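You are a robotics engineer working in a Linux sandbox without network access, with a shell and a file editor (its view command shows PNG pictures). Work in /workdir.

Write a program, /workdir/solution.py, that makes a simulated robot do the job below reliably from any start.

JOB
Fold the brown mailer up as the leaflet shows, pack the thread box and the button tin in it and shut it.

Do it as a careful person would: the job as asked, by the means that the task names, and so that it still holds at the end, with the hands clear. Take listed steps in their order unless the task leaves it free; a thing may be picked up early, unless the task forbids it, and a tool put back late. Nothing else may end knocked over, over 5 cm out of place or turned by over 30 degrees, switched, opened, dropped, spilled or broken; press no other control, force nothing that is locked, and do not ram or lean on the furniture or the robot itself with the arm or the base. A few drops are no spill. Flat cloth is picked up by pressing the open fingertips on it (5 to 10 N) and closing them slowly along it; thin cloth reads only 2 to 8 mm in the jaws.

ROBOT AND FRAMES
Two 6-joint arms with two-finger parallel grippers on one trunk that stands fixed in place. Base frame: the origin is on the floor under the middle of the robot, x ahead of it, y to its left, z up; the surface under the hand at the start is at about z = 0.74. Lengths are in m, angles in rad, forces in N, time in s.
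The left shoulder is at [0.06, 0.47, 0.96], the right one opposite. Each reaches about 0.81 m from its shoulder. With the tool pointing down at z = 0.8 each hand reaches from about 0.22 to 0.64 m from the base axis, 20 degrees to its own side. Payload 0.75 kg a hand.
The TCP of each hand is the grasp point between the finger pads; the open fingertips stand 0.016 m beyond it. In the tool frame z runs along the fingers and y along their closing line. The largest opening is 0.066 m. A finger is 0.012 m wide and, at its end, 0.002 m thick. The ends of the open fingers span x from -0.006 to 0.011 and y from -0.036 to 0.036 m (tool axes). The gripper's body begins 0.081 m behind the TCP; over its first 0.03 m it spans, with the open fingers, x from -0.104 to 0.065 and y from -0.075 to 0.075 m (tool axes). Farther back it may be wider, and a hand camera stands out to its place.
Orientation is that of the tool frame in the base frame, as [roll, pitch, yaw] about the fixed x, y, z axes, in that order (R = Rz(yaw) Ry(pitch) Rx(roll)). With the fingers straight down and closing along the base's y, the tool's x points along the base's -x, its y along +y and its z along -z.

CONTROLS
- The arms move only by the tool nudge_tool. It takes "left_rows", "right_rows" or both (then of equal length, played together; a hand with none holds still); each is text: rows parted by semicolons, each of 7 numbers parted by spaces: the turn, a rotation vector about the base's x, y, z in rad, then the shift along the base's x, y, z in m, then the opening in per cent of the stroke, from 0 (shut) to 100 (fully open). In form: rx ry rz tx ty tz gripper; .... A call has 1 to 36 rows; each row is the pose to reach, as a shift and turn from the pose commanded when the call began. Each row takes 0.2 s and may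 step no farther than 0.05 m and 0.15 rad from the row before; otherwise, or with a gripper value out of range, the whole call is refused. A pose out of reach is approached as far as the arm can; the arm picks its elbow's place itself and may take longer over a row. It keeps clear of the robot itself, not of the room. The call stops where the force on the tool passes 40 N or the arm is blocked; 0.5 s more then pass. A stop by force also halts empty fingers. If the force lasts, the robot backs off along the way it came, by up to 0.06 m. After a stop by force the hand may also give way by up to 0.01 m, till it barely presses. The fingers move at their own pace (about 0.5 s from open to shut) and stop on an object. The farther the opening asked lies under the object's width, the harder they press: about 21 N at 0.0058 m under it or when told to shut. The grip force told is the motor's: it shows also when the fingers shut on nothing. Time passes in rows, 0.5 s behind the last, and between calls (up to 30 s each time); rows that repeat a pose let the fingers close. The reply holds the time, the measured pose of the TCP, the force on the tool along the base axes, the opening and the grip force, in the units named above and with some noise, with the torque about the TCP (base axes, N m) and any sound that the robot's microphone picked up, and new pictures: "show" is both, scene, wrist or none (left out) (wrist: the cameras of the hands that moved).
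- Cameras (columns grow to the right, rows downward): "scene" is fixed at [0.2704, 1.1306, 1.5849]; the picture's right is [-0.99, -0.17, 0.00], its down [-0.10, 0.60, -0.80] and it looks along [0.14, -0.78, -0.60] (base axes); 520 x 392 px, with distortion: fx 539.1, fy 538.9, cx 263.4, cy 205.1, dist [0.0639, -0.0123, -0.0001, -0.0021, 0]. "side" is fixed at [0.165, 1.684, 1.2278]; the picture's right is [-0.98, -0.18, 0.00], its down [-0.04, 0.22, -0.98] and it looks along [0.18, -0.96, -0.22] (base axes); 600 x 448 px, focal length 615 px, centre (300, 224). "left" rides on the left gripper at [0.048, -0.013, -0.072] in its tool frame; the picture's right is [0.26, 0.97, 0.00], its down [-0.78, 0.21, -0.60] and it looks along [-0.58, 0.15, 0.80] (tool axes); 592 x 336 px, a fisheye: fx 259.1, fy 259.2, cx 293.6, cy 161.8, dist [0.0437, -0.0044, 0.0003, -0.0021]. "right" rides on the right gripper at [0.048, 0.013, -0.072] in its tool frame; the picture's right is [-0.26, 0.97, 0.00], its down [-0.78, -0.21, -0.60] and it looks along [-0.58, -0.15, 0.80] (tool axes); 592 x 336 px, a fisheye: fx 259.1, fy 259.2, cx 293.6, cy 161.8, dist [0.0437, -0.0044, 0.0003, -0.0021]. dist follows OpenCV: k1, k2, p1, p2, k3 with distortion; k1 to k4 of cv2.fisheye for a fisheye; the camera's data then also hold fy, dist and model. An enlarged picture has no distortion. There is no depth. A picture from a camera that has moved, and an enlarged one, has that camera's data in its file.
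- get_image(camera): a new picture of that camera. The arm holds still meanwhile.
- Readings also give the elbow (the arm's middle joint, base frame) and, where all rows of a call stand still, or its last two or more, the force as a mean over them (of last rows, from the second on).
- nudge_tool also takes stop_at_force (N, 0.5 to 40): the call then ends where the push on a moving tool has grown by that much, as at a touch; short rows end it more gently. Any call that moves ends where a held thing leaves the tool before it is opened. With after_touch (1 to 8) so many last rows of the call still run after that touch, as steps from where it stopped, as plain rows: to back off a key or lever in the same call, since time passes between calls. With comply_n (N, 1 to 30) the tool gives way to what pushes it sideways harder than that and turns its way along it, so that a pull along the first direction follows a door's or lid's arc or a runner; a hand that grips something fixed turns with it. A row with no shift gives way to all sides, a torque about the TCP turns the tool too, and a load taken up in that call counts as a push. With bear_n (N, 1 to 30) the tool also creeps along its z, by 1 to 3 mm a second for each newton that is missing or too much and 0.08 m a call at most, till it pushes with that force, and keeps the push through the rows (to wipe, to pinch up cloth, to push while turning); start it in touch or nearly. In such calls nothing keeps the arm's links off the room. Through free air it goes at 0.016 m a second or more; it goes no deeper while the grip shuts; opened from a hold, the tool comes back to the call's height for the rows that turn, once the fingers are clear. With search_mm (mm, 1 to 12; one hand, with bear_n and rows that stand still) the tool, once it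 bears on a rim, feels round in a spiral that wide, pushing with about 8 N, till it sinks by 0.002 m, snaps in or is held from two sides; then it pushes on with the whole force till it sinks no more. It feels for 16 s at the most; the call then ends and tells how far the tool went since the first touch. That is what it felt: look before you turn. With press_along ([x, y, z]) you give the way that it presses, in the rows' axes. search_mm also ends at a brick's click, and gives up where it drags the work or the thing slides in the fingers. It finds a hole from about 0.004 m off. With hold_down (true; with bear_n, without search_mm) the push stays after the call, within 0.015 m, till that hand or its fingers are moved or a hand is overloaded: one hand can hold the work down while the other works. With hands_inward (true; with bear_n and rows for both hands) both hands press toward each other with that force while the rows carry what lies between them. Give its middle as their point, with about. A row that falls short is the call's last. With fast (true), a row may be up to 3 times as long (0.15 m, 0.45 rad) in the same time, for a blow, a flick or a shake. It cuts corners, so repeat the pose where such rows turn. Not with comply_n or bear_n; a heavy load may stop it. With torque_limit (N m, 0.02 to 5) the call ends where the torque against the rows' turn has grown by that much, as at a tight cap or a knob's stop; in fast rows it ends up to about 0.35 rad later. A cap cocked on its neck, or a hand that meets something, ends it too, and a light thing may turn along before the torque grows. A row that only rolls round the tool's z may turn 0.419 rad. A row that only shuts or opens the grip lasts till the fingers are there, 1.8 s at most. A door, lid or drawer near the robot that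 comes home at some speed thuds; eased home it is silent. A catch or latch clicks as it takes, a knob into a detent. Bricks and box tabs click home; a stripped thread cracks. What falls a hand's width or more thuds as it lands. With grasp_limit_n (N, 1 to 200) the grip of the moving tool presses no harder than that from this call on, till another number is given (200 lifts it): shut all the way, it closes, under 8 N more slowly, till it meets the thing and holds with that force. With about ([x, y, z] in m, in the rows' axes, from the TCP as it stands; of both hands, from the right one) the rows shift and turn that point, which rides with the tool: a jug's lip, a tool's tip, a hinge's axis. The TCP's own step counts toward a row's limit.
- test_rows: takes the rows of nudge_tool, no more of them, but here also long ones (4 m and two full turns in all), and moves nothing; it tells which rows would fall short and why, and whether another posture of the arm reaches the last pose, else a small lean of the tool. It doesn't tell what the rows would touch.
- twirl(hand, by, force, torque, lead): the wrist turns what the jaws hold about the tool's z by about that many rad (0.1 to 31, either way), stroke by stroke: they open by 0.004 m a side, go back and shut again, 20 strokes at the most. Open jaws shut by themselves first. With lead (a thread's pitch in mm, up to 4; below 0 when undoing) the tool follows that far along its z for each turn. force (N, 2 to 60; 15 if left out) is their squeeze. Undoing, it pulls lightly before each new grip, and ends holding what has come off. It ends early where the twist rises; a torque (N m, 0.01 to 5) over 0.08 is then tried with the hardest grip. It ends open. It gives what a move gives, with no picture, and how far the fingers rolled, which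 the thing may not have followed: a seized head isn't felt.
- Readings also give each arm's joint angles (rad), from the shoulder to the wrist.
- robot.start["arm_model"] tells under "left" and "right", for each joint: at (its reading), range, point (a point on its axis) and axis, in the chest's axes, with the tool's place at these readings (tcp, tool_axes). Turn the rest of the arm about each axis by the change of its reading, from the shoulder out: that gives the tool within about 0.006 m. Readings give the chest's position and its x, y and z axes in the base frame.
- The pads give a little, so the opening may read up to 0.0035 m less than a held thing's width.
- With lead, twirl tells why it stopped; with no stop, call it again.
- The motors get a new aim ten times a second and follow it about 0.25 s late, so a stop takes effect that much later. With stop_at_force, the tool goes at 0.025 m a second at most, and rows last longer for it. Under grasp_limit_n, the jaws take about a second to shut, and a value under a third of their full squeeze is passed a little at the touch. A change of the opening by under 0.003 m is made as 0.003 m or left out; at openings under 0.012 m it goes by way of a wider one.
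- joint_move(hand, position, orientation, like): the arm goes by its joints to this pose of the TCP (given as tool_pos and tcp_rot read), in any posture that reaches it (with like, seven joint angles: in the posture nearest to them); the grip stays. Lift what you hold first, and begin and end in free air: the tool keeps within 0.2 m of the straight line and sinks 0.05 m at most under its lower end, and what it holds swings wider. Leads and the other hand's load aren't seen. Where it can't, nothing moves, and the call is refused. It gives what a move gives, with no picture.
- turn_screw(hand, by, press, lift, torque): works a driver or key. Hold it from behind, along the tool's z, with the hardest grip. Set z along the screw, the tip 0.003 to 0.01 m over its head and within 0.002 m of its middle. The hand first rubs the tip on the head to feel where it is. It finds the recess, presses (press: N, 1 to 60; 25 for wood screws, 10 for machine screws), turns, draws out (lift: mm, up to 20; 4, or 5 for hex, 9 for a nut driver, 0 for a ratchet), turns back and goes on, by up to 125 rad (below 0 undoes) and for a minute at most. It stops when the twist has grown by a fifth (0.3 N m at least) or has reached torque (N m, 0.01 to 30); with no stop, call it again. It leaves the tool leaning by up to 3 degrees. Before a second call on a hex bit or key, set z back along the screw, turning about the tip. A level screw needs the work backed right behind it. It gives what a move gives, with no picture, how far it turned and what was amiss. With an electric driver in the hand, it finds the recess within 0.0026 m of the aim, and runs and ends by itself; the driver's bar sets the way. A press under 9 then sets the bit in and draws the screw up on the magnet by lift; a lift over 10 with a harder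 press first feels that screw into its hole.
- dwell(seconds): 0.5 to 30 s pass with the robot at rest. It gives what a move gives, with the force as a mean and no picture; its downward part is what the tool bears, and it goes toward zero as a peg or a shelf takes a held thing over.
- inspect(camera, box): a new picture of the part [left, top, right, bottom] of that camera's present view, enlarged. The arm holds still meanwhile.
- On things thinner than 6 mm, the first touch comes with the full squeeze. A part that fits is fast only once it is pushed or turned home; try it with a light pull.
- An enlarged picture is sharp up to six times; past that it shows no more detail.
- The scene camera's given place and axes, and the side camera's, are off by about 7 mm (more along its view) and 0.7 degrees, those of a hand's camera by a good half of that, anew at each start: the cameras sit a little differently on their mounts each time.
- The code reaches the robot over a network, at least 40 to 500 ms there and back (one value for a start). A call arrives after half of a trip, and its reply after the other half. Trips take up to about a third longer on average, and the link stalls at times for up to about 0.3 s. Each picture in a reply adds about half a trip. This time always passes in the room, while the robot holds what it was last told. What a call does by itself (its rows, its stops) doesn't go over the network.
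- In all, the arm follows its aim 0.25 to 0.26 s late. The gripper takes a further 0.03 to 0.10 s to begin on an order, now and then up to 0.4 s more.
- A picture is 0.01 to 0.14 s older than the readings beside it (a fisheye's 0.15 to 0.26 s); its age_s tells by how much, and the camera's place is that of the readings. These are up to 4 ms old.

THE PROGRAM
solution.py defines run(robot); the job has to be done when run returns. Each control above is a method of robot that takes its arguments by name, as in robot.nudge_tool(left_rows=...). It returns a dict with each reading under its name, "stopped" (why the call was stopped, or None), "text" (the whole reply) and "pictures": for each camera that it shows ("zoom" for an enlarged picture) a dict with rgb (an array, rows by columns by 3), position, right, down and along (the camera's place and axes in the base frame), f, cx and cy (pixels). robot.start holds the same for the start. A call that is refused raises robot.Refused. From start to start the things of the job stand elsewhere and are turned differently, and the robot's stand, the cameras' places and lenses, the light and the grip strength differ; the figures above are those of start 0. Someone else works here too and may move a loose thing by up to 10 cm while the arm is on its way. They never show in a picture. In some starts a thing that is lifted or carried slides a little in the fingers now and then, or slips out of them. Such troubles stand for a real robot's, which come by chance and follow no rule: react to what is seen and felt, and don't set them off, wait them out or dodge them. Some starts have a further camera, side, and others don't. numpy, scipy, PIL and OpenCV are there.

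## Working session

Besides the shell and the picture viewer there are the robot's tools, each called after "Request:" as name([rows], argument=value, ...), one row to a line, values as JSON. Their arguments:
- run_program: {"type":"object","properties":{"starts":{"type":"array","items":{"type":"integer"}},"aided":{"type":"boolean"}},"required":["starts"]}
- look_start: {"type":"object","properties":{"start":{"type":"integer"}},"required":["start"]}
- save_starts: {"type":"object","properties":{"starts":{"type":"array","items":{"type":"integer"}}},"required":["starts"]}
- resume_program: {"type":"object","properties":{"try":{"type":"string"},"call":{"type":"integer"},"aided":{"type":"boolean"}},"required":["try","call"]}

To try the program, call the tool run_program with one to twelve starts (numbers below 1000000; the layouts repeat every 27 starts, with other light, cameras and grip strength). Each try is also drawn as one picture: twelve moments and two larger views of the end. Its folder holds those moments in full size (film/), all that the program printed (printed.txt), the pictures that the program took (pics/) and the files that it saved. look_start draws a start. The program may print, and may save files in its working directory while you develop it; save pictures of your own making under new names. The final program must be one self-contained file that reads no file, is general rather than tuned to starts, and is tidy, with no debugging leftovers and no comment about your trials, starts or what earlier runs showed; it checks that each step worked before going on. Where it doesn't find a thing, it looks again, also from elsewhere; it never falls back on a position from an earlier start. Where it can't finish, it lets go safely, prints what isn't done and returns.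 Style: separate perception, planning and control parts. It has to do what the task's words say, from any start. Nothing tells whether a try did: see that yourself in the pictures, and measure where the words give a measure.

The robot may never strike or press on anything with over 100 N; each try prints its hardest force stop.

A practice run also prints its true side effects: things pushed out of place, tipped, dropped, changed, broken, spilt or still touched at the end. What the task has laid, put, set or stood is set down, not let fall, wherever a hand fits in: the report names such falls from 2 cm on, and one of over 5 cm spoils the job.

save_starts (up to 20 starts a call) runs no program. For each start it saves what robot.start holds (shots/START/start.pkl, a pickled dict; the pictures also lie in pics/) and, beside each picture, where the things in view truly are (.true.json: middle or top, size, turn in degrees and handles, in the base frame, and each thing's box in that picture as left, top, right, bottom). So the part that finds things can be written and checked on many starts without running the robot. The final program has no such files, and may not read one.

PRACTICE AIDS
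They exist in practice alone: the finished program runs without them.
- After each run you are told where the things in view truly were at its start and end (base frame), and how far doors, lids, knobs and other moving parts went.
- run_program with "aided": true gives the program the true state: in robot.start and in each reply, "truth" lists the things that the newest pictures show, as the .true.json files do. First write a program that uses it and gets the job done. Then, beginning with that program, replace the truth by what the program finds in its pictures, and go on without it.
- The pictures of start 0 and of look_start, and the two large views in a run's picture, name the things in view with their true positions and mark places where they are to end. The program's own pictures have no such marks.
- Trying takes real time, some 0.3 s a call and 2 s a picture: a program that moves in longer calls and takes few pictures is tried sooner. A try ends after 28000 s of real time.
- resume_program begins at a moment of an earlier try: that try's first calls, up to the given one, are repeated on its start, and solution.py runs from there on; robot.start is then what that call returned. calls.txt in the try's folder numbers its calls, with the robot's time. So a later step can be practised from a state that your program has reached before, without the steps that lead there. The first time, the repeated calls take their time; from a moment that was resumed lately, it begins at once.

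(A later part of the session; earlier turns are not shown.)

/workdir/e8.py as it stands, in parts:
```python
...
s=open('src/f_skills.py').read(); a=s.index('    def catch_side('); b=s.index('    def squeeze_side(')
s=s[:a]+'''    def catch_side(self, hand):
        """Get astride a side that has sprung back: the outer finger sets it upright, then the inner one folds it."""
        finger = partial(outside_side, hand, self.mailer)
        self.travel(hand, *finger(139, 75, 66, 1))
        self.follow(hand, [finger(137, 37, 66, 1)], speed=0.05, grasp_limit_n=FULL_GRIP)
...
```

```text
truly, at the end (base frame, m): brown mailer middle [0.351, 0.085, 0.741], turned -89.0 degrees; thread box middle [0.355, 0.132, 0.752], turned 171.0 degrees; brown mailer inside top [0.355, 0.085, 0.743], turned -89.0 degrees; button tin middle [0.361, 0.066, 0.751], turned -116.0 degrees; brown mailer left wall top middle [0.349, 0.17, 0.801], turned to 84.0 degrees (shut 90.0, open 0.0); brown mailer left outer wall middle [0.349, 0.174, 0.771], turned to 89.6 degrees (shut 90.0, open 0.0); brown mailer left lid wing middle [0.35, 0.162, 0.777], turned to 89.0 degrees (shut 90.0, open 0.0); brown mailer left inner wall middle [0.349, 0.166, 0.773], turned to 95.2 degrees (shut 90.0, open 0.0); brown mailer left front ear middle [0.319, 0.169, 0.77], turned to 89.4 degrees (shut 90.0, open 0.0); brown mailer left back ear middle [0.377, 0.171, 0.769], turned to 89.5 degrees (shut 90.0, open 0.0); brown mailer lid middle [0.351, 0.085, 0.798], turned to 91.4 degrees (shut 90.0, open 0.0); brown mailer back wall middle [0.402, 0.086, 0.771], turned to 91.3 degrees (shut 90.0, open 0.0); brown mailer front wall middle [0.299, 0.084, 0.771], turned to 89.1 degrees (shut 90.0, open 0.0);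 brown mailer tuck flap middle [0.302, 0.084, 0.77], turned to 88.2 degrees (shut 90.0, open 0.0); goods tray middle [0.445, -0.126, 0.746], turned -98.0 degrees; yellow t-shirt middle [0.633, -0.401, 0.772], its own corners (two of the hem, then the upper outer ends) [[0.554, -0.405, 0.741], [0.626, -0.397, 0.741], [0.682, -0.499, 0.741], [0.578, -0.324, 0.741]], the middle of its top edge [0.717, -0.423, 0.745], 21% lying open
truly, parts that move: brown mailer lid turns from 90 (shut) to 0 (open) degrees: -0 at the start, -2.2 to 91.4 on the way, 91.4 at the end; brown mailer left lid wing turns from 90 (shut) to 0 (open) degrees: 0 at the start, -0.2 to 151.4 on the way, 89 at the end; brown mailer tuck flap turns from 90 (shut) to 0 (open) degrees: -0 at the start, -1.3 to 111.8 on the way, 88.2 at the end; brown mailer back wall turns from 90 (shut) to 0 (open) degrees: -0 at the start, -0 to 151.2 on the way, 91.3 at the end; brown mailer left back ear turns from 90 (shut) to 0 (open) degrees: 0 at the start, -39.4 to 159.1 on the way, 89.5 at the end; brown mailer right lid wing turns from 90 (shut) to 0 (open) degrees: 0 at the start, -15 to 150.1 on the way, 89 at the end; brown mailer right back ear turns from 90 (shut) to 0 (open) degrees: 0 at the start, -39.4 to 157.2 on the way, 89.5 at the end; brown mailer left outer wall turns from 90 (shut) to 0 (open) degrees: -0 at the start, -0 to 90.5 on the way, 89.6 at the end
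The mailer is folded, packed and shut.

start 822: the program ran to its end; ended at 1028 s after 492 calls; force stops 0; side effects: none; picture: runs/089_start822/film.png
truly, at the start (base frame, m): brown mailer middle [0.401, 0.162, 0.741], turned -75.0 degrees; thread box middle [0.439, -0.202, 0.753], turned 7.0 degrees; brown mailer inside top [0.404, 0.163, 0.743], turned -75.0 degrees; button tin middle [0.456, -0.285, 0.752], turned 21.0 degrees; brown mailer front wall middle [0.323, 0.141, 0.741], turned to 0.0 degrees (shut 90.0, open 0.0); brown mailer right front ear middle [0.352, 0.037, 0.741], turned to -0.0 degrees (shut 90.0, open 0.0); goods tray middle [0.447, -0.241, 0.746], turned 11.0 degrees; brown mailer left front ear middle [0.296, 0.245, 0.741], turned to -0.0 degrees (shut 90.0, open 0.0); brown mailer right inner wall middle [0.448, -0.015, 0.741], turned to -0.0 degrees (shut 90.0, open 0.0); brown mailer right outer wall middle [0.431, 0.048, 0.741], turned to -0.0 degrees (shut 90.0, open 0.0); brown mailer right wall top middle [0.44, 0.016, 0.741], turned to -0.0 degrees (shut 90.0, open 0.0); brown mailer left outer wall middle [0.37, 0.276, 0.741], turned to -0.0 degrees (shut 90.0, open 0.0); brown mailer left wall top middle [0.361, 0.307, 0.741], turned to -0.0 degrees (shut 90.0, open 0.0); brown mailer back wall middle [0.479, 0.183, 0.741], turned to -0.0 degrees (shut 90.0, open 0.0); brown mailer right back ear middle [0.505, 0.079, 0.741], turned to 0.0 degrees (shut 90.0, open 0.0); brown mailer left inner wall middle [0.353, 0.338, 0.741], turned to -0.0 degrees (shut 90.0, open 0.0)
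truly, at the end (base frame, m): brown mailer middle [0.363, 0.077, 0.741], turned -88.0 degrees; thread box middle [0.366, 0.122, 0.752], turned -8.0 degrees; brown mailer inside top [0.367, 0.078, 0.743], turned -88.0 degrees; button tin middle [0.366, 0.057, 0.751], turned 23.0 degrees; brown mailer left wall top middle [0.359, 0.163, 0.8], turned to 93.9 degrees (shut 90.0, open 0.0); brown mailer left outer wall middle [0.359, 0.166, 0.771], turned to 89.5 degrees (shut 90.0, open 0.0); brown mailer left lid wing middle [0.36, 0.155, 0.777], turned to 89.0 degrees (shut 90.0, open 0.0); brown mailer left front ear middle [0.33, 0.161, 0.77], turned to 89.4 degrees (shut 90.0, open 0.0); brown mailer left inner wall middle [0.359, 0.159, 0.771], turned to 85.4 degrees (shut 90.0, open 0.0); brown mailer left back ear middle [0.387, 0.164, 0.769], turned to 89.5 degrees (shut 90.0, open 0.0); goods tray middle [0.447, -0.241, 0.746], turned 11.0 degrees; brown mailer lid middle [0.363, 0.077, 0.798], turned to 91.4 degrees (shut 90.0, open 0.0); brown mailer front wall middle [0.311, 0.075, 0.771], turned to 89.2 degrees (shut 90.0, open 0.0); brown mailer tuck flap middle [0.314, 0.075, 0.77], turned to 88.2 degrees (shut 90.0, open 0.0); brown mailer back wall middle [0.413, 0.08, 0.771], turned to 91.3 degrees (shut 90.0, open 0.0); brown mailer right wall top middle [0.366, -0.008, 0.801], turned to 82.5 degrees (shut 90.0, open 0.0)
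truly, parts that move: brown mailer front wall turns from 90 (shut) to 0 (open) degrees: 0 at the start, 0 to 142.5 on the way, 89.2 at the end; brown mailer right front ear turns from 90 (shut) to 0 (open) degrees: -0 at the start, -12.7 to 144.5 on the way, 89.4 at the end; brown mailer left front ear turns from 90 (shut) to 0 (open) degrees: -0 at the start, -12.7 to 162 on the way, 89.4 at the end; brown mailer right inner wall turns from 90 (shut) to 0 (open) degrees: -0 at the start, -0 to 112.5 on the way, 96.8 at the end; brown mailer right outer wall turns from 90 (shut) to 0 (open) degrees: -0 at the start, -0 to 90.4 on the way, 89.6 at the end; brown mailer right wall top turns from 90 (shut) to 0 (open) degrees: -0 at the start, -0 to 91.1 on the way, 82.5 at the end; brown mailer left outer wall turns from 90 (shut) to 0 (open) degrees: -0 at the start, -0 to 90.5 on the way, 89.5 at the end; brown mailer left wall top turns from 90 (shut) to 0 (open) degrees: -0 at the start, -0 to 98.3 on the way, 93.9 at the end
The mailer is folded, packed and shut.

start 824: the program ran to its end; ended at 968 s after 488 calls; force stops 0; side effects: none; picture: runs/089_start824/film.png
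truly, at the start (base frame, m): brown mailer middle [0.296, 0.182, 0.741], turned -72.0 degrees; thread box middle [0.334, -0.167, 0.753], turned 41.0 degrees; brown mailer inside top [0.3, 0.184, 0.743], turned -72.0 degrees; button tin middle [0.393, -0.228, 0.752], turned 55.0 degrees; brown mailer back wall middle [0.373, 0.208, 0.741], turned to -0.0 degrees (shut 90.0, open 0.0); brown mailer right back ear middle [0.405, 0.106, 0.741], turned to 0.0 degrees (shut 90.0, open 0.0); brown mailer lid middle [0.448, 0.233, 0.741], turned to -0.0 degrees (shut 90.0, open 0.0); brown mailer right lid wing middle [0.48, 0.14, 0.741], turned to 0.0 degrees (shut 90.0, open 0.0); brown mailer right outer wall middle [0.333, 0.07, 0.741], turned to -0.0 degrees (shut 90.0, open 0.0); brown mailer left back ear middle [0.337, 0.309, 0.741], turned to 0.0 degrees (shut 90.0, open 0.0); brown mailer left lid wing middle [0.417, 0.327, 0.741], turned to 0.0 degrees (shut 90.0, open 0.0); brown mailer right wall top middle [0.344, 0.039, 0.741], turned to -0.0 degrees (shut 90.0, open 0.0); brown mailer front wall middle [0.219, 0.157, 0.741], turned to 0.0 degrees (shut 90.0, open 0.0); brown mailer left outer wall middle [0.259, 0.294, 0.741], turned to -0.0 degrees (shut 90.0, open 0.0); brown mailer tuck flap middle [0.52, 0.257, 0.741], turned to -0.0 degrees (shut 90.0, open 0.0); brown mailer right front ear middle [0.254, 0.055, 0.741], turned to -0.0 degrees (shut 90.0, open 0.0)
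truly, at the end (base frame, m): brown mailer middle [0.347, 0.088, 0.741], turned -84.0 degrees; thread box middle [0.347, 0.136, 0.752], turned 176.0 degrees; brown mailer inside top [0.351, 0.089, 0.743], turned -84.0 degrees; button tin middle [0.355, 0.063, 0.751], turned -35.0 degrees; brown mailer left wall top middle [0.339, 0.173, 0.8], turned to 93.9 degrees (shut 90.0, open 0.0); brown mailer left outer wall middle [0.338, 0.176, 0.771], turned to 89.5 degrees (shut 90.0, open 0.0); brown mailer left lid wing middle [0.34, 0.165, 0.777], turned to 89.0 degrees (shut 90.0, open 0.0); brown mailer left back ear middle [0.367, 0.176, 0.769], turned to 89.5 degrees (shut 90.0, open 0.0); brown mailer left inner wall middle [0.339, 0.169, 0.771], turned to 85.4 degrees (shut 90.0, open 0.0); goods tray middle [0.362, -0.196, 0.746], turned 45.0 degrees; brown mailer lid middle [0.347, 0.088, 0.798], turned to 91.4 degrees (shut 90.0, open 0.0); brown mailer back wall middle [0.398, 0.093, 0.771], turned to 91.3 degrees (shut 90.0, open 0.0); brown mailer tuck flap middle [0.298, 0.083, 0.77], turned to 88.2 degrees (shut 90.0, open 0.0); brown mailer front wall middle [0.295, 0.083, 0.771], turned to 89.1 degrees (shut 90.0, open 0.0); yellow t-shirt middle [0.633, -0.401, 0.772], its own corners (two of the hem, then the upper outer ends) [[0.554, -0.405, 0.741], [0.626, -0.397, 0.741], [0.682, -0.499, 0.741], [0.578, -0.324, 0.741]], the middle of its top edge [0.717, -0.423, 0.745], 21% lying open; brown mailer right wall top middle [0.355, 0.003, 0.8], turned to 93.5 degrees (shut 90.0, open 0.0)
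truly, parts that move: brown mailer back wall turns from 90 (shut) to 0 (open) degrees: -0 at the start, -0 to 149.4 on the way, 91.3 at the end; brown mailer right back ear turns from 90 (shut) to 0 (open) degrees: 0 at the start, -32.3 to 155.6 on the way, 89.5 at the end; brown mailer lid turns from 90 (shut) to 0 (open) degrees: -0 at the start, -2.2 to 91.4 on the way, 91.4 at the end; brown mailer right lid wing turns from 90 (shut) to 0 (open) degrees: 0 at the start, -7.6 to 151.1 on the way, 89.5 at the end; brown mailer right outer wall turns from 90 (shut) to 0 (open) degrees: -0 at the start, -0 to 90.4 on the way, 89.5 at the end; brown mailer left back ear turns from 90 (shut) to 0 (open) degrees: 0 at the start, -32.3 to 157.6 on the way, 89.5 at the end; brown mailer left lid wing turns from 90 (shut) to 0 (open) degrees: 0 at the start, 0 to 148.1 on the way, 89 at the end; brown mailer right wall top turns from 90 (shut) to 0 (open) degrees: -0 at the start, -0 to 98.4 on the way, 93.5 at the end
The mailer is folded, packed and shut.

start 826: the program ran to its end; ended at 891 s after 470 calls; force stops 0; side effects: none; picture: runs/089_start826/film.png
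truly, at the start (base frame, m): brown mailer middle [0.349, 0.145, 0.741], turned -116.0 degrees; thread box middle [0.386, -0.121, 0.753], turned 24.0 degrees; brown mailer inside top [0.352, 0.143, 0.743], turned -116.0 degrees; button tin middle [0.426, -0.196, 0.752], turned 38.0 degrees; brown mailer left outer wall middle [0.4, 0.252, 0.741], turned to -0.0 degrees (shut 90.0, open 0.0); brown mailer left front ear middle [0.324, 0.276, 0.741], turned to -0.0 degrees (shut 90.0, open 0.0); brown mailer front wall middle [0.276, 0.18, 0.741], turned to 0.0 degrees (shut 90.0, open 0.0); brown mailer left wall top middle [0.414, 0.281, 0.741], turned to -0.0 degrees (shut 90.0, open 0.0); brown mailer left back ear middle [0.467, 0.208, 0.741], turned to 0.0 degrees (shut 90.0, open 0.0); brown mailer back wall middle [0.422, 0.11, 0.741], turned to -0.0 degrees (shut 90.0, open 0.0); brown mailer left inner wall middle [0.428, 0.31, 0.741], turned to -0.0 degrees (shut 90.0, open 0.0); goods tray middle [0.405, -0.157, 0.746], turned 28.0 degrees; brown mailer right inner wall middle [0.27, -0.02, 0.741], turned to -0.0 degrees (shut 90.0, open 0.0); brown mailer right back ear middle [0.374, 0.014, 0.741], turned to 0.0 degrees (shut 90.0, open 0.0); brown mailer right front ear middle [0.231, 0.083, 0.741], turned to -0.0 degrees (shut 90.0, open 0.0); brown mailer right outer wall middle [0.298, 0.039, 0.741], turned to -0.0 degrees (shut 90.0, open 0.0)
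truly, at the end (base frame, m): brown mailer middle [0.35, 0.081, 0.741], turned -89.0 degrees; thread box middle [0.355, 0.128, 0.752], turned -8.0 degrees; brown mailer inside top [0.354, 0.081, 0.743], turned -89.0 degrees; button tin middle [0.352, 0.061, 0.751], turned 43.0 degrees; brown mailer left wall top middle [0.348, 0.166, 0.8], turned to 93.7 degrees (shut 90.0, open 0.0); brown mailer left outer wall middle [0.348, 0.17, 0.771], turned to 89.5 degrees (shut 90.0, open 0.0); brown mailer left lid wing middle [0.349, 0.159, 0.777], turned to 89.0 degrees (shut 90.0, open 0.0); brown mailer left inner wall middle [0.348, 0.163, 0.771], turned to 85.6 degrees (shut 90.0, open 0.0); brown mailer left front ear middle [0.319, 0.166, 0.77], turned to 89.4 degrees (shut 90.0, open 0.0); brown mailer left back ear middle [0.377, 0.167, 0.769], turned to 89.5 degrees (shut 90.0, open 0.0); goods tray middle [0.405, -0.157, 0.746], turned 28.0 degrees; brown mailer lid middle [0.35, 0.081, 0.798], turned to 91.4 degrees (shut 90.0, open 0.0); brown mailer front wall middle [0.298, 0.08, 0.771], turned to 89.1 degrees (shut 90.0, open 0.0); brown mailer back wall middle [0.401, 0.082, 0.771], turned to 91.3 degrees (shut 90.0, open 0.0); brown mailer tuck flap middle [0.301, 0.08, 0.77], turned to 88.2 degrees (shut 90.0, open 0.0); brown mailer right wall top middle [0.352, -0.004, 0.801], turned to 85.9 degrees (shut 90.0, open 0.0)
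truly, parts that move: brown mailer left outer wall turns from 90 (shut) to 0 (open) degrees: -0 at the start, -0 to 90.5 on the way, 89.5 at the end; brown mailer left front ear turns from 90 (shut) to 0 (open) degrees: -0 at the start, -20.5 to 170.1 on the way, 89.4 at the end; brown mailer front wall turns from 90 (shut) to 0 (open) degrees: 0 at the start, 0 to 145.6 on the way, 89.1 at the end; brown mailer left wall top turns from 90 (shut) to 0 (open) degrees: -0 at the start, -0 to 98.2 on the way, 93.7 at the end; brown mailer left back ear turns from 90 (shut) to 0 (open) degrees: 0 at the start, -32.8 to 155.9 on the way, 89.5 at the end; brown mailer back wall turns from 90 (shut) to 0 (open) degrees: -0 at the start, -0 to 149.6 on the way, 91.3 at the end; brown mailer left inner wall turns from 90 (shut) to 0 (open) degrees: -0 at the start, -0 to 111.8 on the way, 85.6 at the end; brown mailer right inner wall turns from 90 (shut) to 0 (open) degrees: -0 at the start, -0 to 112 on the way, 93.4 at the end
The mailer is folded, packed and shut.

start 828: the program ran to its end; ended at 958 s after 489 calls; force stops 0; side effects: none; picture: runs/089_start828/film.png
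truly, at the start (base frame, m): brown mailer middle [0.372, 0.097, 0.741], turned -76.0 degrees; thread box middle [0.411, -0.338, 0.753], turned 167.0 degrees; brown mailer inside top [0.376, 0.098, 0.743], turned -76.0 degrees; button tin middle [0.424, -0.254, 0.752], turned -179.0 degrees; goods tray middle [0.417, -0.298, 0.746], turned 171.0 degrees; brown mailer right inner wall middle [0.416, -0.081, 0.741], turned to -0.0 degrees (shut 90.0, open 0.0); brown mailer front wall middle [0.294, 0.077, 0.741], turned to 0.0 degrees (shut 90.0, open 0.0); brown mailer right wall top middle [0.408, -0.05, 0.741], turned to -0.0 degrees (shut 90.0, open 0.0); brown mailer right front ear middle [0.321, -0.027, 0.741], turned to -0.0 degrees (shut 90.0, open 0.0); brown mailer right outer wall middle [0.4, -0.018, 0.741], turned to -0.0 degrees (shut 90.0, open 0.0); brown mailer left front ear middle [0.269, 0.182, 0.741], turned to -0.0 degrees (shut 90.0, open 0.0); brown mailer left outer wall middle [0.344, 0.211, 0.741], turned to -0.0 degrees (shut 90.0, open 0.0); brown mailer back wall middle [0.451, 0.116, 0.741], turned to -0.0 degrees (shut 90.0, open 0.0); brown mailer right back ear middle [0.475, 0.011, 0.741], turned to 0.0 degrees (shut 90.0, open 0.0); brown mailer left wall top middle [0.336, 0.243, 0.741], turned to -0.0 degrees (shut 90.0, open 0.0); brown mailer left back ear middle [0.423, 0.22, 0.741], turned to 0.0 degrees (shut 90.0, open 0.0)
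truly, at the end (base frame, m): brown mailer middle [0.351, 0.087, 0.741], turned -87.0 degrees; thread box middle [0.354, 0.134, 0.752], turned 173.0 degrees; brown mailer inside top [0.355, 0.087, 0.743], turned -87.0 degrees; button tin middle [0.355, 0.063, 0.751], turned -176.0 degrees; brown mailer left wall top middle [0.347, 0.172, 0.8], turned to 93.5 degrees (shut 90.0, open 0.0); goods tray middle [0.417, -0.298, 0.746], turned 171.0 degrees; brown mailer left outer wall middle [0.346, 0.175, 0.771], turned to 89.5 degrees (shut 90.0, open 0.0); brown mailer left lid wing middle [0.348, 0.164, 0.777], turned to 89.0 degrees (shut 90.0, open 0.0); brown mailer left inner wall middle [0.347, 0.168, 0.771], turned to 85.8 degrees (shut 90.0, open 0.0); brown mailer left back ear middle [0.375, 0.173, 0.769], turned to 89.5 degrees (shut 90.0, open 0.0); brown mailer left front ear middle [0.317, 0.17, 0.77], turned to 89.4 degrees (shut 90.0, open 0.0); brown mailer lid middle [0.351, 0.087, 0.798], turned to 91.4 degrees (shut 90.0, open 0.0); brown mailer back wall middle [0.401, 0.089, 0.771], turned to 91.3 degrees (shut 90.0, open 0.0); brown mailer front wall middle [0.299, 0.084, 0.771], turned to 89.2 degrees (shut 90.0, open 0.0); brown mailer tuck flap middle [0.302, 0.084, 0.77], turned to 88.2 degrees (shut 90.0, open 0.0); brown mailer right wall top middle [0.355, 0.002, 0.8], turned to 94.0 degrees (shut 90.0, open 0.0)
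truly, parts that move: brown mailer right inner wall turns from 90 (shut) to 0 (open) degrees: -0 at the start, -0 to 111.3 on the way, 85.2 at the end; brown mailer front wall turns from 90 (shut) to 0 (open) degrees: 0 at the start, 0 to 144.2 on the way, 89.2 at the end; brown mailer right wall top turns from 90 (shut) to 0 (open) degrees: -0 at the start, -0 to 98.3 on the way, 94 at the end; brown mailer right front ear turns from 90 (shut) to 0 (open) degrees: -0 at the start, -17.1 to 150.1 on the way, 89.4 at the end; brown mailer right outer wall turns from 90 (shut) to 0 (open) degrees: -0 at the start, -0 to 90.4 on the way, 89.6 at the end; brown mailer left front ear turns from 90 (shut) to 0 (open) degrees: -0 at the start, -17.1 to 162.9 on the way, 89.4 at the end; brown mailer left outer wall turns from 90 (shut) to 0 (open) degrees: -0 at the start, -0 to 90.5 on the way, 89.5 at the end; brown mailer back wall turns from 90 (shut) to 0 (open) degrees: -0 at the start, -0 to 150.4 on the way, 91.3 at the end
The mailer is folded, packed and shut.

start 830: the program ran to its end; ended at 1081 s after 485 calls; force stops 0; side effects: none; picture: runs/089_start830/film.png
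truly, at the start (base frame, m): brown mailer middle [0.335, 0.095, 0.741], turned -80.0 degrees; thread box middle [0.421, -0.202, 0.753], turned 24.0 degrees; brown mailer inside top [0.339, 0.095, 0.743], turned -80.0 degrees; button tin middle [0.461, -0.277, 0.752], turned 38.0 degrees; brown mailer left outer wall middle [0.314, 0.211, 0.741], turned to -0.0 degrees (shut 90.0, open 0.0); brown mailer front wall middle [0.256, 0.08, 0.741], turned to -0.0 degrees (shut 90.0, open 0.0); brown mailer back wall middle [0.415, 0.109, 0.741], turned to -0.0 degrees (shut 90.0, open 0.0); brown mailer left front ear middle [0.238, 0.186, 0.741], turned to -0.0 degrees (shut 90.0, open 0.0); brown mailer left back ear middle [0.394, 0.214, 0.741], turned to 0.0 degrees (shut 90.0, open 0.0); brown mailer left wall top middle [0.308, 0.243, 0.741], turned to -0.0 degrees (shut 90.0, open 0.0); brown mailer left inner wall middle [0.303, 0.274, 0.741], turned to -0.0 degrees (shut 90.0, open 0.0); brown mailer right outer wall middle [0.356, -0.022, 0.741], turned to -0.0 degrees (shut 90.0, open 0.0); brown mailer right front ear middle [0.276, -0.025, 0.741], turned to -0.0 degrees (shut 90.0, open 0.0); brown mailer lid middle [0.493, 0.123, 0.741], turned to -0.0 degrees (shut 90.0, open 0.0); brown mailer right back ear middle [0.432, 0.003, 0.741], turned to 0.0 degrees (shut 90.0, open 0.0); brown mailer left lid wing middle [0.476, 0.22, 0.741], turned to 0.0 degrees (shut 90.0, open 0.0)
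truly, at the end (base frame, m): brown mailer middle [0.352, 0.089, 0.741], turned -89.0 degrees; thread box middle [0.357, 0.135, 0.752], turned 170.0 degrees; brown mailer inside top [0.356, 0.089, 0.743], turned -89.0 degrees; button tin middle [0.356, 0.069, 0.751], turned 35.0 degrees; brown mailer left wall top middle [0.352, 0.174, 0.8], turned to 93.8 degrees (shut 90.0, open 0.0); brown mailer left outer wall middle [0.352, 0.177, 0.771], turned to 89.5 degrees (shut 90.0, open 0.0); brown mailer left lid wing middle [0.353, 0.166, 0.777], turned to 89.0 degrees (shut 90.0, open 0.0); brown mailer left front ear middle [0.322, 0.173, 0.77], turned to 89.4 degrees (shut 90.0, open 0.0); brown mailer left inner wall middle [0.352, 0.17, 0.771], turned to 85.5 degrees (shut 90.0, open 0.0); brown mailer left back ear middle [0.38, 0.174, 0.769], turned to 89.5 degrees (shut 90.0, open 0.0); goods tray middle [0.44, -0.238, 0.746], turned 28.0 degrees; brown mailer lid middle [0.353, 0.089, 0.798], turned to 91.4 degrees (shut 90.0, open 0.0); brown mailer front wall middle [0.301, 0.088, 0.771], turned to 89.1 degrees (shut 90.0, open 0.0); brown mailer tuck flap middle [0.304, 0.088, 0.77], turned to 88.2 degrees (shut 90.0, open 0.0); brown mailer back wall middle [0.403, 0.089, 0.771], turned to 91.3 degrees (shut 90.0, open 0.0); brown mailer right wall top middle [0.353, 0.003, 0.801], turned to 87.5 degrees (shut 90.0, open 0.0)
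truly, parts that move: brown mailer left outer wall turns from 90 (shut) to 0 (open) degrees: -0 at the start, -0 to 90.4 on the way, 89.5 at the end; brown mailer front wall turns from 90 (shut) to 0 (open) degrees: -0 at the start, -0 to 142.8 on the way, 89.1 at the end; brown mailer back wall turns from 90 (shut) to 0 (open) degrees: -0 at the start, -0 to 151.1 on the way, 91.3 at the end; brown mailer left front ear turns from 90 (shut) to 0 (open) degrees: -0 at the start, -13.3 to 160.2 on the way, 89.4 at the end; brown mailer left back ear turns from 90 (shut) to 0 (open) degrees: 0 at the start, -39 to 157.3 on the way, 89.5 at the end; brown mailer left wall top turns from 90 (shut) to 0 (open) degrees: -0 at the start, -0 to 98.3 on the way, 93.8 at the end; brown mailer left inner wall turns from 90 (shut) to 0 (open) degrees: -0 at the start, -0 to 112.7 on the way, 85.5 at the end; brown mailer right outer wall turns from 90 (shut) to 0 (open) degrees: -0 at the start, -0.1 to 90.4 on the way, 89.5 at the end
The mailer is folded, packed and shut.

start 832: the program ran to its end; ended at 944 s after 493 calls; force stops 0; side effects: none; picture: runs/089_start832/film.png
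truly, at the start (base frame, m): brown mailer middle [0.286, 0.148, 0.741], turned -94.0 degrees; thread box middle [0.415, -0.281, 0.753], turned 105.0 degrees; brown mailer inside top [0.29, 0.147, 0.743], turned -94.0 degrees; button tin middle [0.495, -0.253, 0.752], turned 119.0 degrees; goods tray middle [0.453, -0.268, 0.746], turned 109.0 degrees; brown mailer right inner wall middle [0.275, -0.035, 0.741], turned to -0.0 degrees (shut 90.0, open 0.0); brown mailer right wall top middle [0.277, -0.003, 0.741], turned to -0.0 degrees (shut 90.0, open 0.0); brown mailer right outer wall middle [0.279, 0.03, 0.741], turned to -0.0 degrees (shut 90.0, open 0.0); brown mailer front wall middle [0.205, 0.153, 0.741], turned to -0.0 degrees (shut 90.0, open 0.0); brown mailer right front ear middle [0.2, 0.045, 0.741], turned to -0.0 degrees (shut 90.0, open 0.0); brown mailer right back ear middle [0.359, 0.036, 0.741], turned to 0.0 degrees (shut 90.0, open 0.0); brown mailer back wall middle [0.367, 0.143, 0.741], turned to -0.0 degrees (shut 90.0, open 0.0); brown mailer right lid wing middle [0.44, 0.039, 0.741], turned to 0.0 degrees (shut 90.0, open 0.0); brown mailer left outer wall middle [0.293, 0.266, 0.741], turned to -0.0 degrees (shut 90.0, open 0.0); brown mailer left front ear middle [0.213, 0.26, 0.741], turned to -0.0 degrees (shut 90.0, open 0.0); brown mailer left back ear middle [0.372, 0.25, 0.741], turned to 0.0 degrees (shut 90.0, open 0.0)
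truly, at the end (base frame, m): brown mailer middle [0.348, 0.077, 0.741], turned -87.0 degrees; thread box middle [0.351, 0.123, 0.752], turned -6.0 degrees; brown mailer inside top [0.352, 0.077, 0.743], turned -87.0 degrees; button tin middle [0.352, 0.055, 0.751], turned 123.0 degrees; brown mailer left wall top middle [0.343, 0.162, 0.801], turned to 90.2 degrees (shut 90.0, open 0.0); brown mailer left outer wall middle [0.343, 0.165, 0.771], turned to 89.5 degrees (shut 90.0, open 0.0); brown mailer left lid wing middle [0.344, 0.154, 0.777], turned to 89.0 degrees (shut 90.0, open 0.0); brown mailer left inner wall middle [0.343, 0.158, 0.772], turned to 89.1 degrees (shut 90.0, open 0.0); brown mailer left back ear middle [0.371, 0.164, 0.769], turned to 89.5 degrees (shut 90.0, open 0.0); brown mailer left front ear middle [0.313, 0.16, 0.77], turned to 89.4 degrees (shut 90.0, open 0.0); goods tray middle [0.453, -0.268, 0.746], turned 109.0 degrees; brown mailer lid middle [0.348, 0.077, 0.798], turned to 91.4 degrees (shut 90.0, open 0.0); brown mailer back wall middle [0.398, 0.08, 0.771], turned to 91.3 degrees (shut 90.0, open 0.0); brown mailer front wall middle [0.296, 0.074, 0.771], turned to 89.2 degrees (shut 90.0, open 0.0); brown mailer tuck flap middle [0.299, 0.074, 0.77], turned to 88.2 degrees (shut 90.0, open 0.0); brown mailer right wall top middle [0.352, -0.008, 0.8], turned to 90.7 degrees (shut 90.0, open 0.0)
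truly, parts that move: brown mailer right inner wall turns from 90 (shut) to 0 (open) degrees: -0 at the start, -0 to 111.1 on the way, 88.6 at the end; brown mailer right wall top turns from 90 (shut) to 0 (open) degrees: -0 at the start, -0 to 98.2 on the way, 90.7 at the end; brown mailer right outer wall turns from 90 (shut) to 0 (open) degrees: -0 at the start, -0 to 90.4 on the way, 89.5 at the end; brown mailer front wall turns from 90 (shut) to 0 (open) degrees: -0 at the start, -0 to 144.8 on the way, 89.2 at the end; brown mailer right front ear turns from 90 (shut) to 0 (open) degrees: -0 at the start, -18.5 to 140 on the way, 89.4 at the end; brown mailer right back ear turns from 90 (shut) to 0 (open) degrees: 0 at the start, -33.4 to 156.5 on the way, 89.5 at the end; brown mailer back wall turns from 90 (shut) to 0 (open) degrees: -0 at the start, -0 to 149.7 on the way, 91.3 at the end; brown mailer right lid wing turns from 90 (shut) to 0 (open) degrees: 0 at the start, -9.9 to 150.7 on the way, 89 at the end
The mailer is folded, packed and shut.
```

View /workdir/runs/089_start812/film.png

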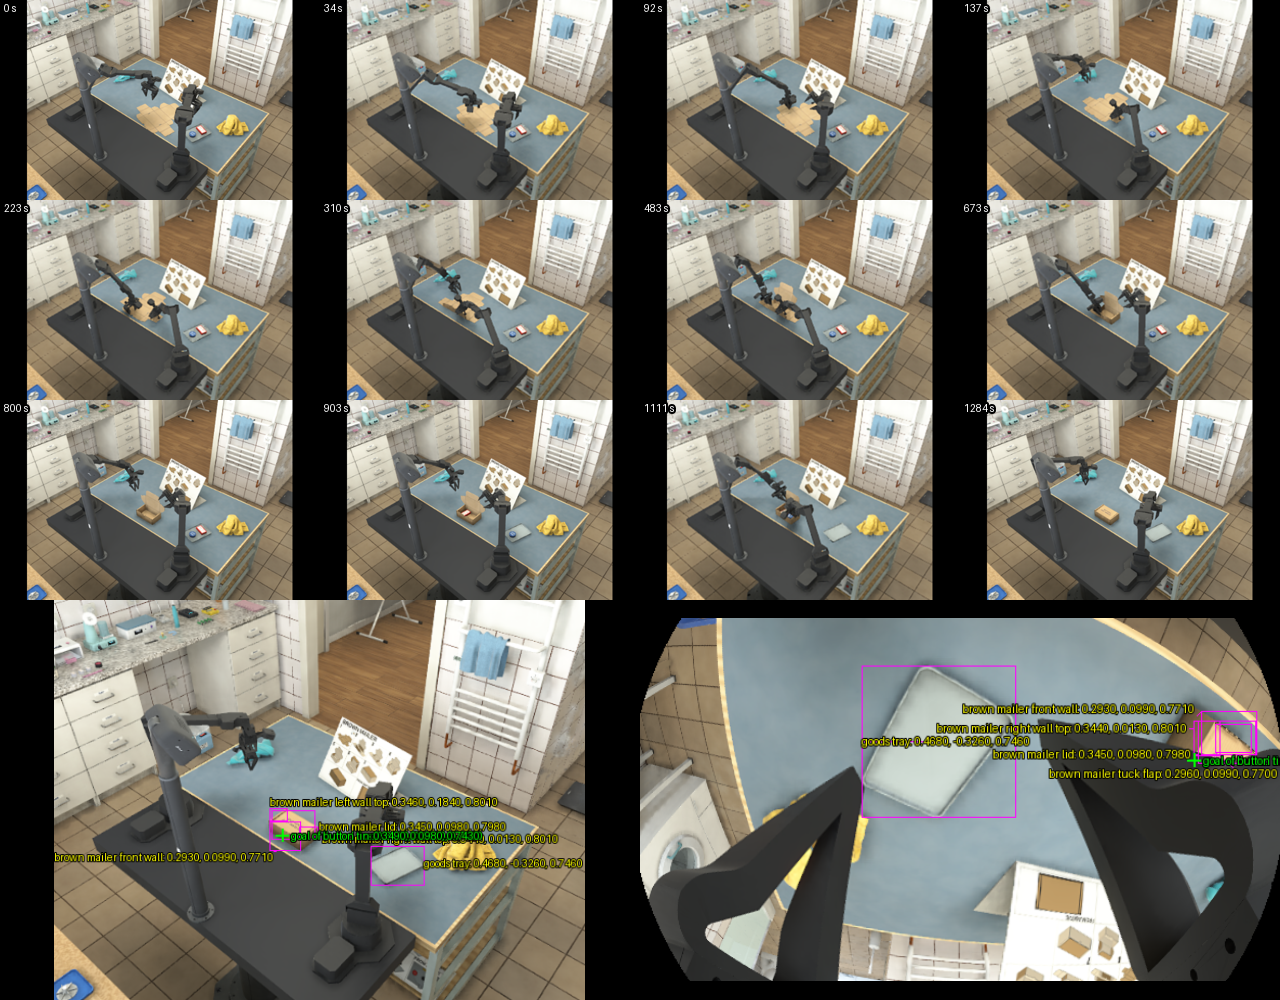

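```bash
cd /workdir; cp solution.py solution_089.py; ls runs/089_start812 runs/089_start812/film
```

```text
runs/089_start812:
calls.txt
film
film.png
pics
printed.txt
solution.py

runs/089_start812/film:
00_0s.png
01_34s.png
02_92s.png
03_137s.png
04_223s.png
05_310s.png
06_483s.png
07_673s.png
08_800s.png
09_903s.png
10_1111s.png
11_1284s.png
```

```bash
cd /workdir
ls runs/089_start812/pics | tail -8; tail -15 runs/089_start812/calls.txt | cut -c1-220; for d in runs/089_start*; do echo $d $(ls $d/pics | grep -c png) $(grep -c . $d/calls.txt) $(grep -ci "left the tool" $d/calls.txt) $(cat $d/printed.txt | head -3); done
```

```text
594_left.json
594_left.png
595_right.json
595_right.png
608_left.json
608_left.png
609_right.json
609_right.png
547 1244.4 s nudge_tool
548 1253.3 s dwell
549 1255.8 s nudge_tool
550 1260.7 s nudge_tool
551 1265.2 s nudge_tool
552 1265.6 s get_image
553 1266.3 s get_image
554 1268.3 s nudge_tool
555 1269.8 s nudge_tool
556 1271.4 s nudge_tool
557 1272.5 s nudge_tool
558 1274.0 s nudge_tool
559 1275.6 s nudge_tool
560 1279.4 s nudge_tool
561 1283.5 s nudge_tool
runs/089_start810 87 507 0 The mailer is folded, packed and shut.
runs/089_start812 100 561 0 The mailer is folded, packed and shut.
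runs/089_start814 91 538 0 The mailer is folded, packed and shut.
runs/089_start816 81 487 0 The mailer is folded, packed and shut.
runs/089_start818 89 504 0 The mailer is folded, packed and shut.
runs/089_start820 83 496 0 The mailer is folded, packed and shut.
runs/089_start822 86 492 0 The mailer is folded, packed and shut.
runs/089_start824 81 488 0 The mailer is folded, packed and shut.
runs/089_start826 81 470 0 The mailer is folded, packed and shut.
runs/089_start828 82 489 0 The mailer is folded, packed and shut.
runs/089_start830 81 485 0 The mailer is folded, packed and shut.
runs/089_start832 84 493 0 The mailer is folded, packed and shut.
```

```bash
cd /workdir && cat > mont.py <<'E'
import sys, glob, cv2, numpy as np
pat, out = sys.argv[1], sys.argv[2]
tiles=[]
for d in sorted(glob.glob(f"runs/{pat}")):
    f = sorted(glob.glob(d+"/pics/*_left.png"), key=lambda s:int(s.split('/')[-1].split('_')[0]))[-1]
    im = cv2.imread(f)[20:300, 110:500].copy()
    cv2.putText(im, d.split('start')[1], (5,20), 0, 0.7, (0,255,255), 2)
    tiles.append(im)
while len(tiles)%4: tiles.append(0*tiles[0])
cv2.imwrite(out, np.vstack([np.hstack(tiles[i:i+4]) for i in range(0,len(tiles),4)]))
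E
python3 mont.py '089_start*' v/end089.png
```

```text
(no output)
```

View /workdir/v/end089.png

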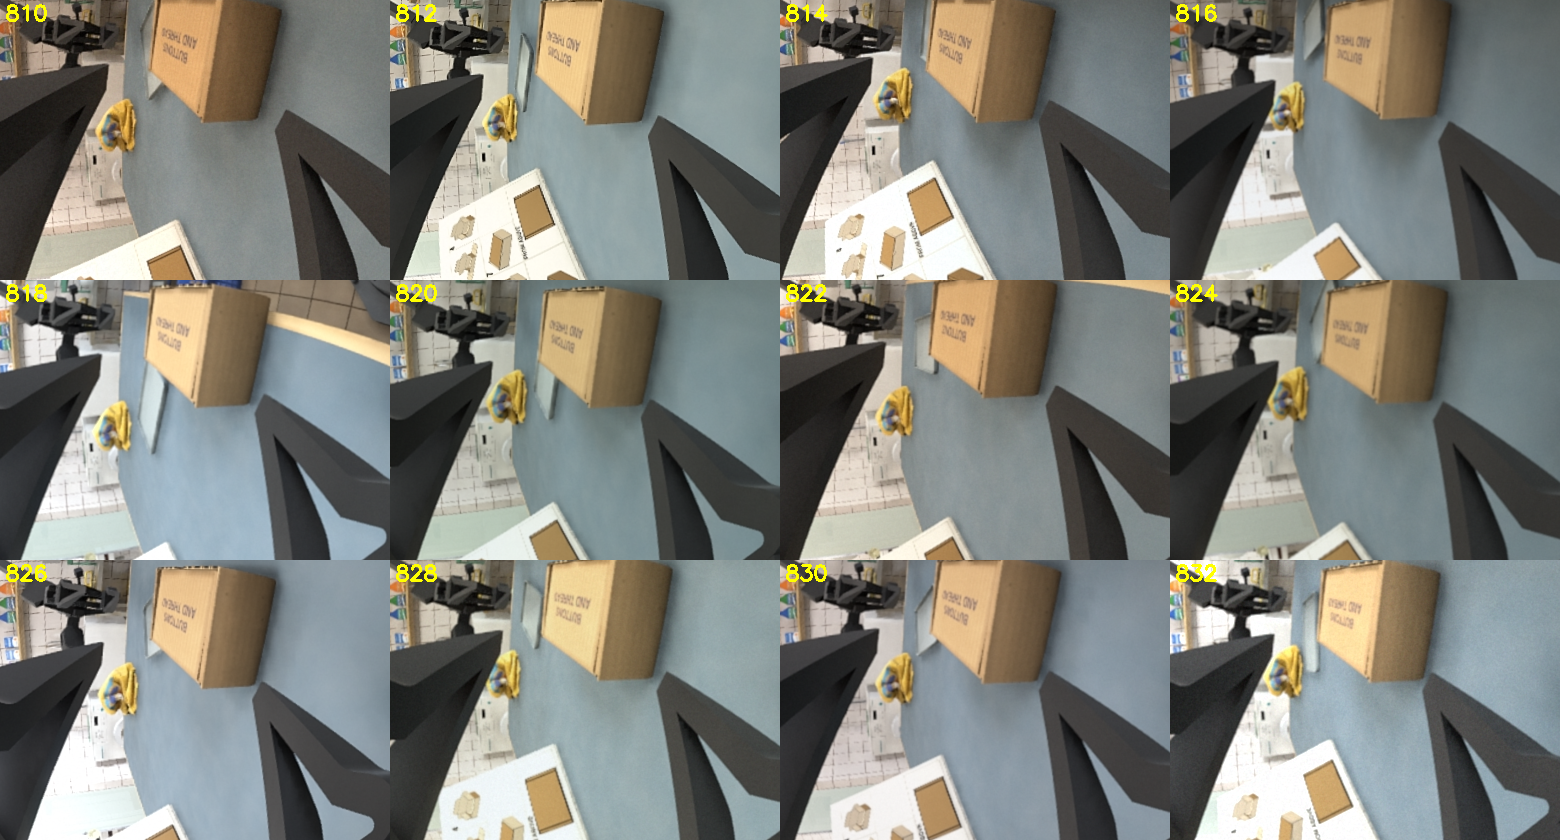

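```bash
cd /workdir && cat > mont2.py <<'E'
import sys, glob, cv2, numpy as np
d, a, b, out = sys.argv[1], int(sys.argv[2]), int(sys.argv[3]), sys.argv[4]
fs = sorted(glob.glob(f"runs/{d}/pics/*.png"), key=lambda s:int(s.split('/')[-1].split('_')[0]))[a:b]
tiles=[]
for k,f in enumerate(fs):
    im = cv2.resize(cv2.imread(f),(236,134), interpolation=cv2.INTER_AREA)
    cv2.putText(im, f"{a+k}:"+f.split('/')[-1][:-4], (3,13), 0, 0.45, (0,255,255), 1)
    tiles.append(im)
while len(tiles)%8: tiles.append(0*tiles[0])
cv2.imwrite(out, np.vstack([np.hstack(tiles[i:i+8]) for i in range(0,len(tiles),8)]))
E
python3 mont2.py 089_start812 20 100 v/a.png; for d in runs/089_start*; do echo $d $(ls $d/pics | grep png | sed 's/.*_//; s/.png//' | cut -c1 | tr -d '\n'); done
```

```text
runs/089_start810 lrssslrllllllrrrrrrslrlrlrllllrlllrlllrllllrrrrrrrrlrllllrsrrllrlrsrrllrllrllrllrrrlrlr
runs/089_start812 lrssslrllllllrrrrrrslrlrlrllrlrllllrlllrlllrllllrrrrrrrrlrllllrsrrrrllrlrsrrrrlrlrrlrsrrllrllrrrlrlr
runs/089_start814 lrssslrllllllrrrrrrslrlrlrlrllllrlllrlllrllllrrrrrrrrlrllllrsrrllrlrsrrlrrlrsrrllrllrrrlrlr
runs/089_start816 lrssslrllllllrrrrrrslrlrlrllllrlllrlllrllllrrrrrrrrlrllllrsrrllrlrsrrllrllrrrlrlr
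runs/089_start818 lrssslrllllllrrrrrrslrlrlrllllrrlrlllrlllrllllrrrrrrrrlrllllrsrrrrllrlrsrrrllrllrrrlrlrlr
runs/089_start820 lrssslrllllllrrrrrrslrlrlrllllrlllrlllrllllrrrrrrrrlrllllrsrrrllrlrsrrrllrllrrrlrlr
runs/089_start822 lrssslrllllllrrrrrrslrlrlrllllrrlrlllrlllrllllrrrrrrrrlrllllrsrrrllrlrsrrrllrllrrrlrlr
runs/089_start824 lrssslrllllllrrrrrrslrlrlrllllrlllrlllrllllrrrrrrrrlrllllrsrrllrlrsrrllrllrrrlrlr
runs/089_start826 lrssslrllllllrrrrrrslrlrlrllllrlllrlllrllllrrrrrrrrlrllllrsrrllrlrsrrllrllrrrlrlr
runs/089_start828 lrssslrllllllrrrrrrslrlrlrllllrlllrlllrllllrrrrrrrrlrllllrsrrllrlrsrrrllrllrrrlrlr
runs/089_start830 lrssslrllllllrrrrrrslrlrlrllllrlllrlllrllllrrrrrrrrlrllllrsrrllrlrsrrllrllrrrlrlr
runs/089_start832 lrssslrllllllrrrrrrslrlrlrllllrlllrlllrllllrrrrrrrrlrllllrsrrrllrlrsrrrrllrllrrrlrlr
```

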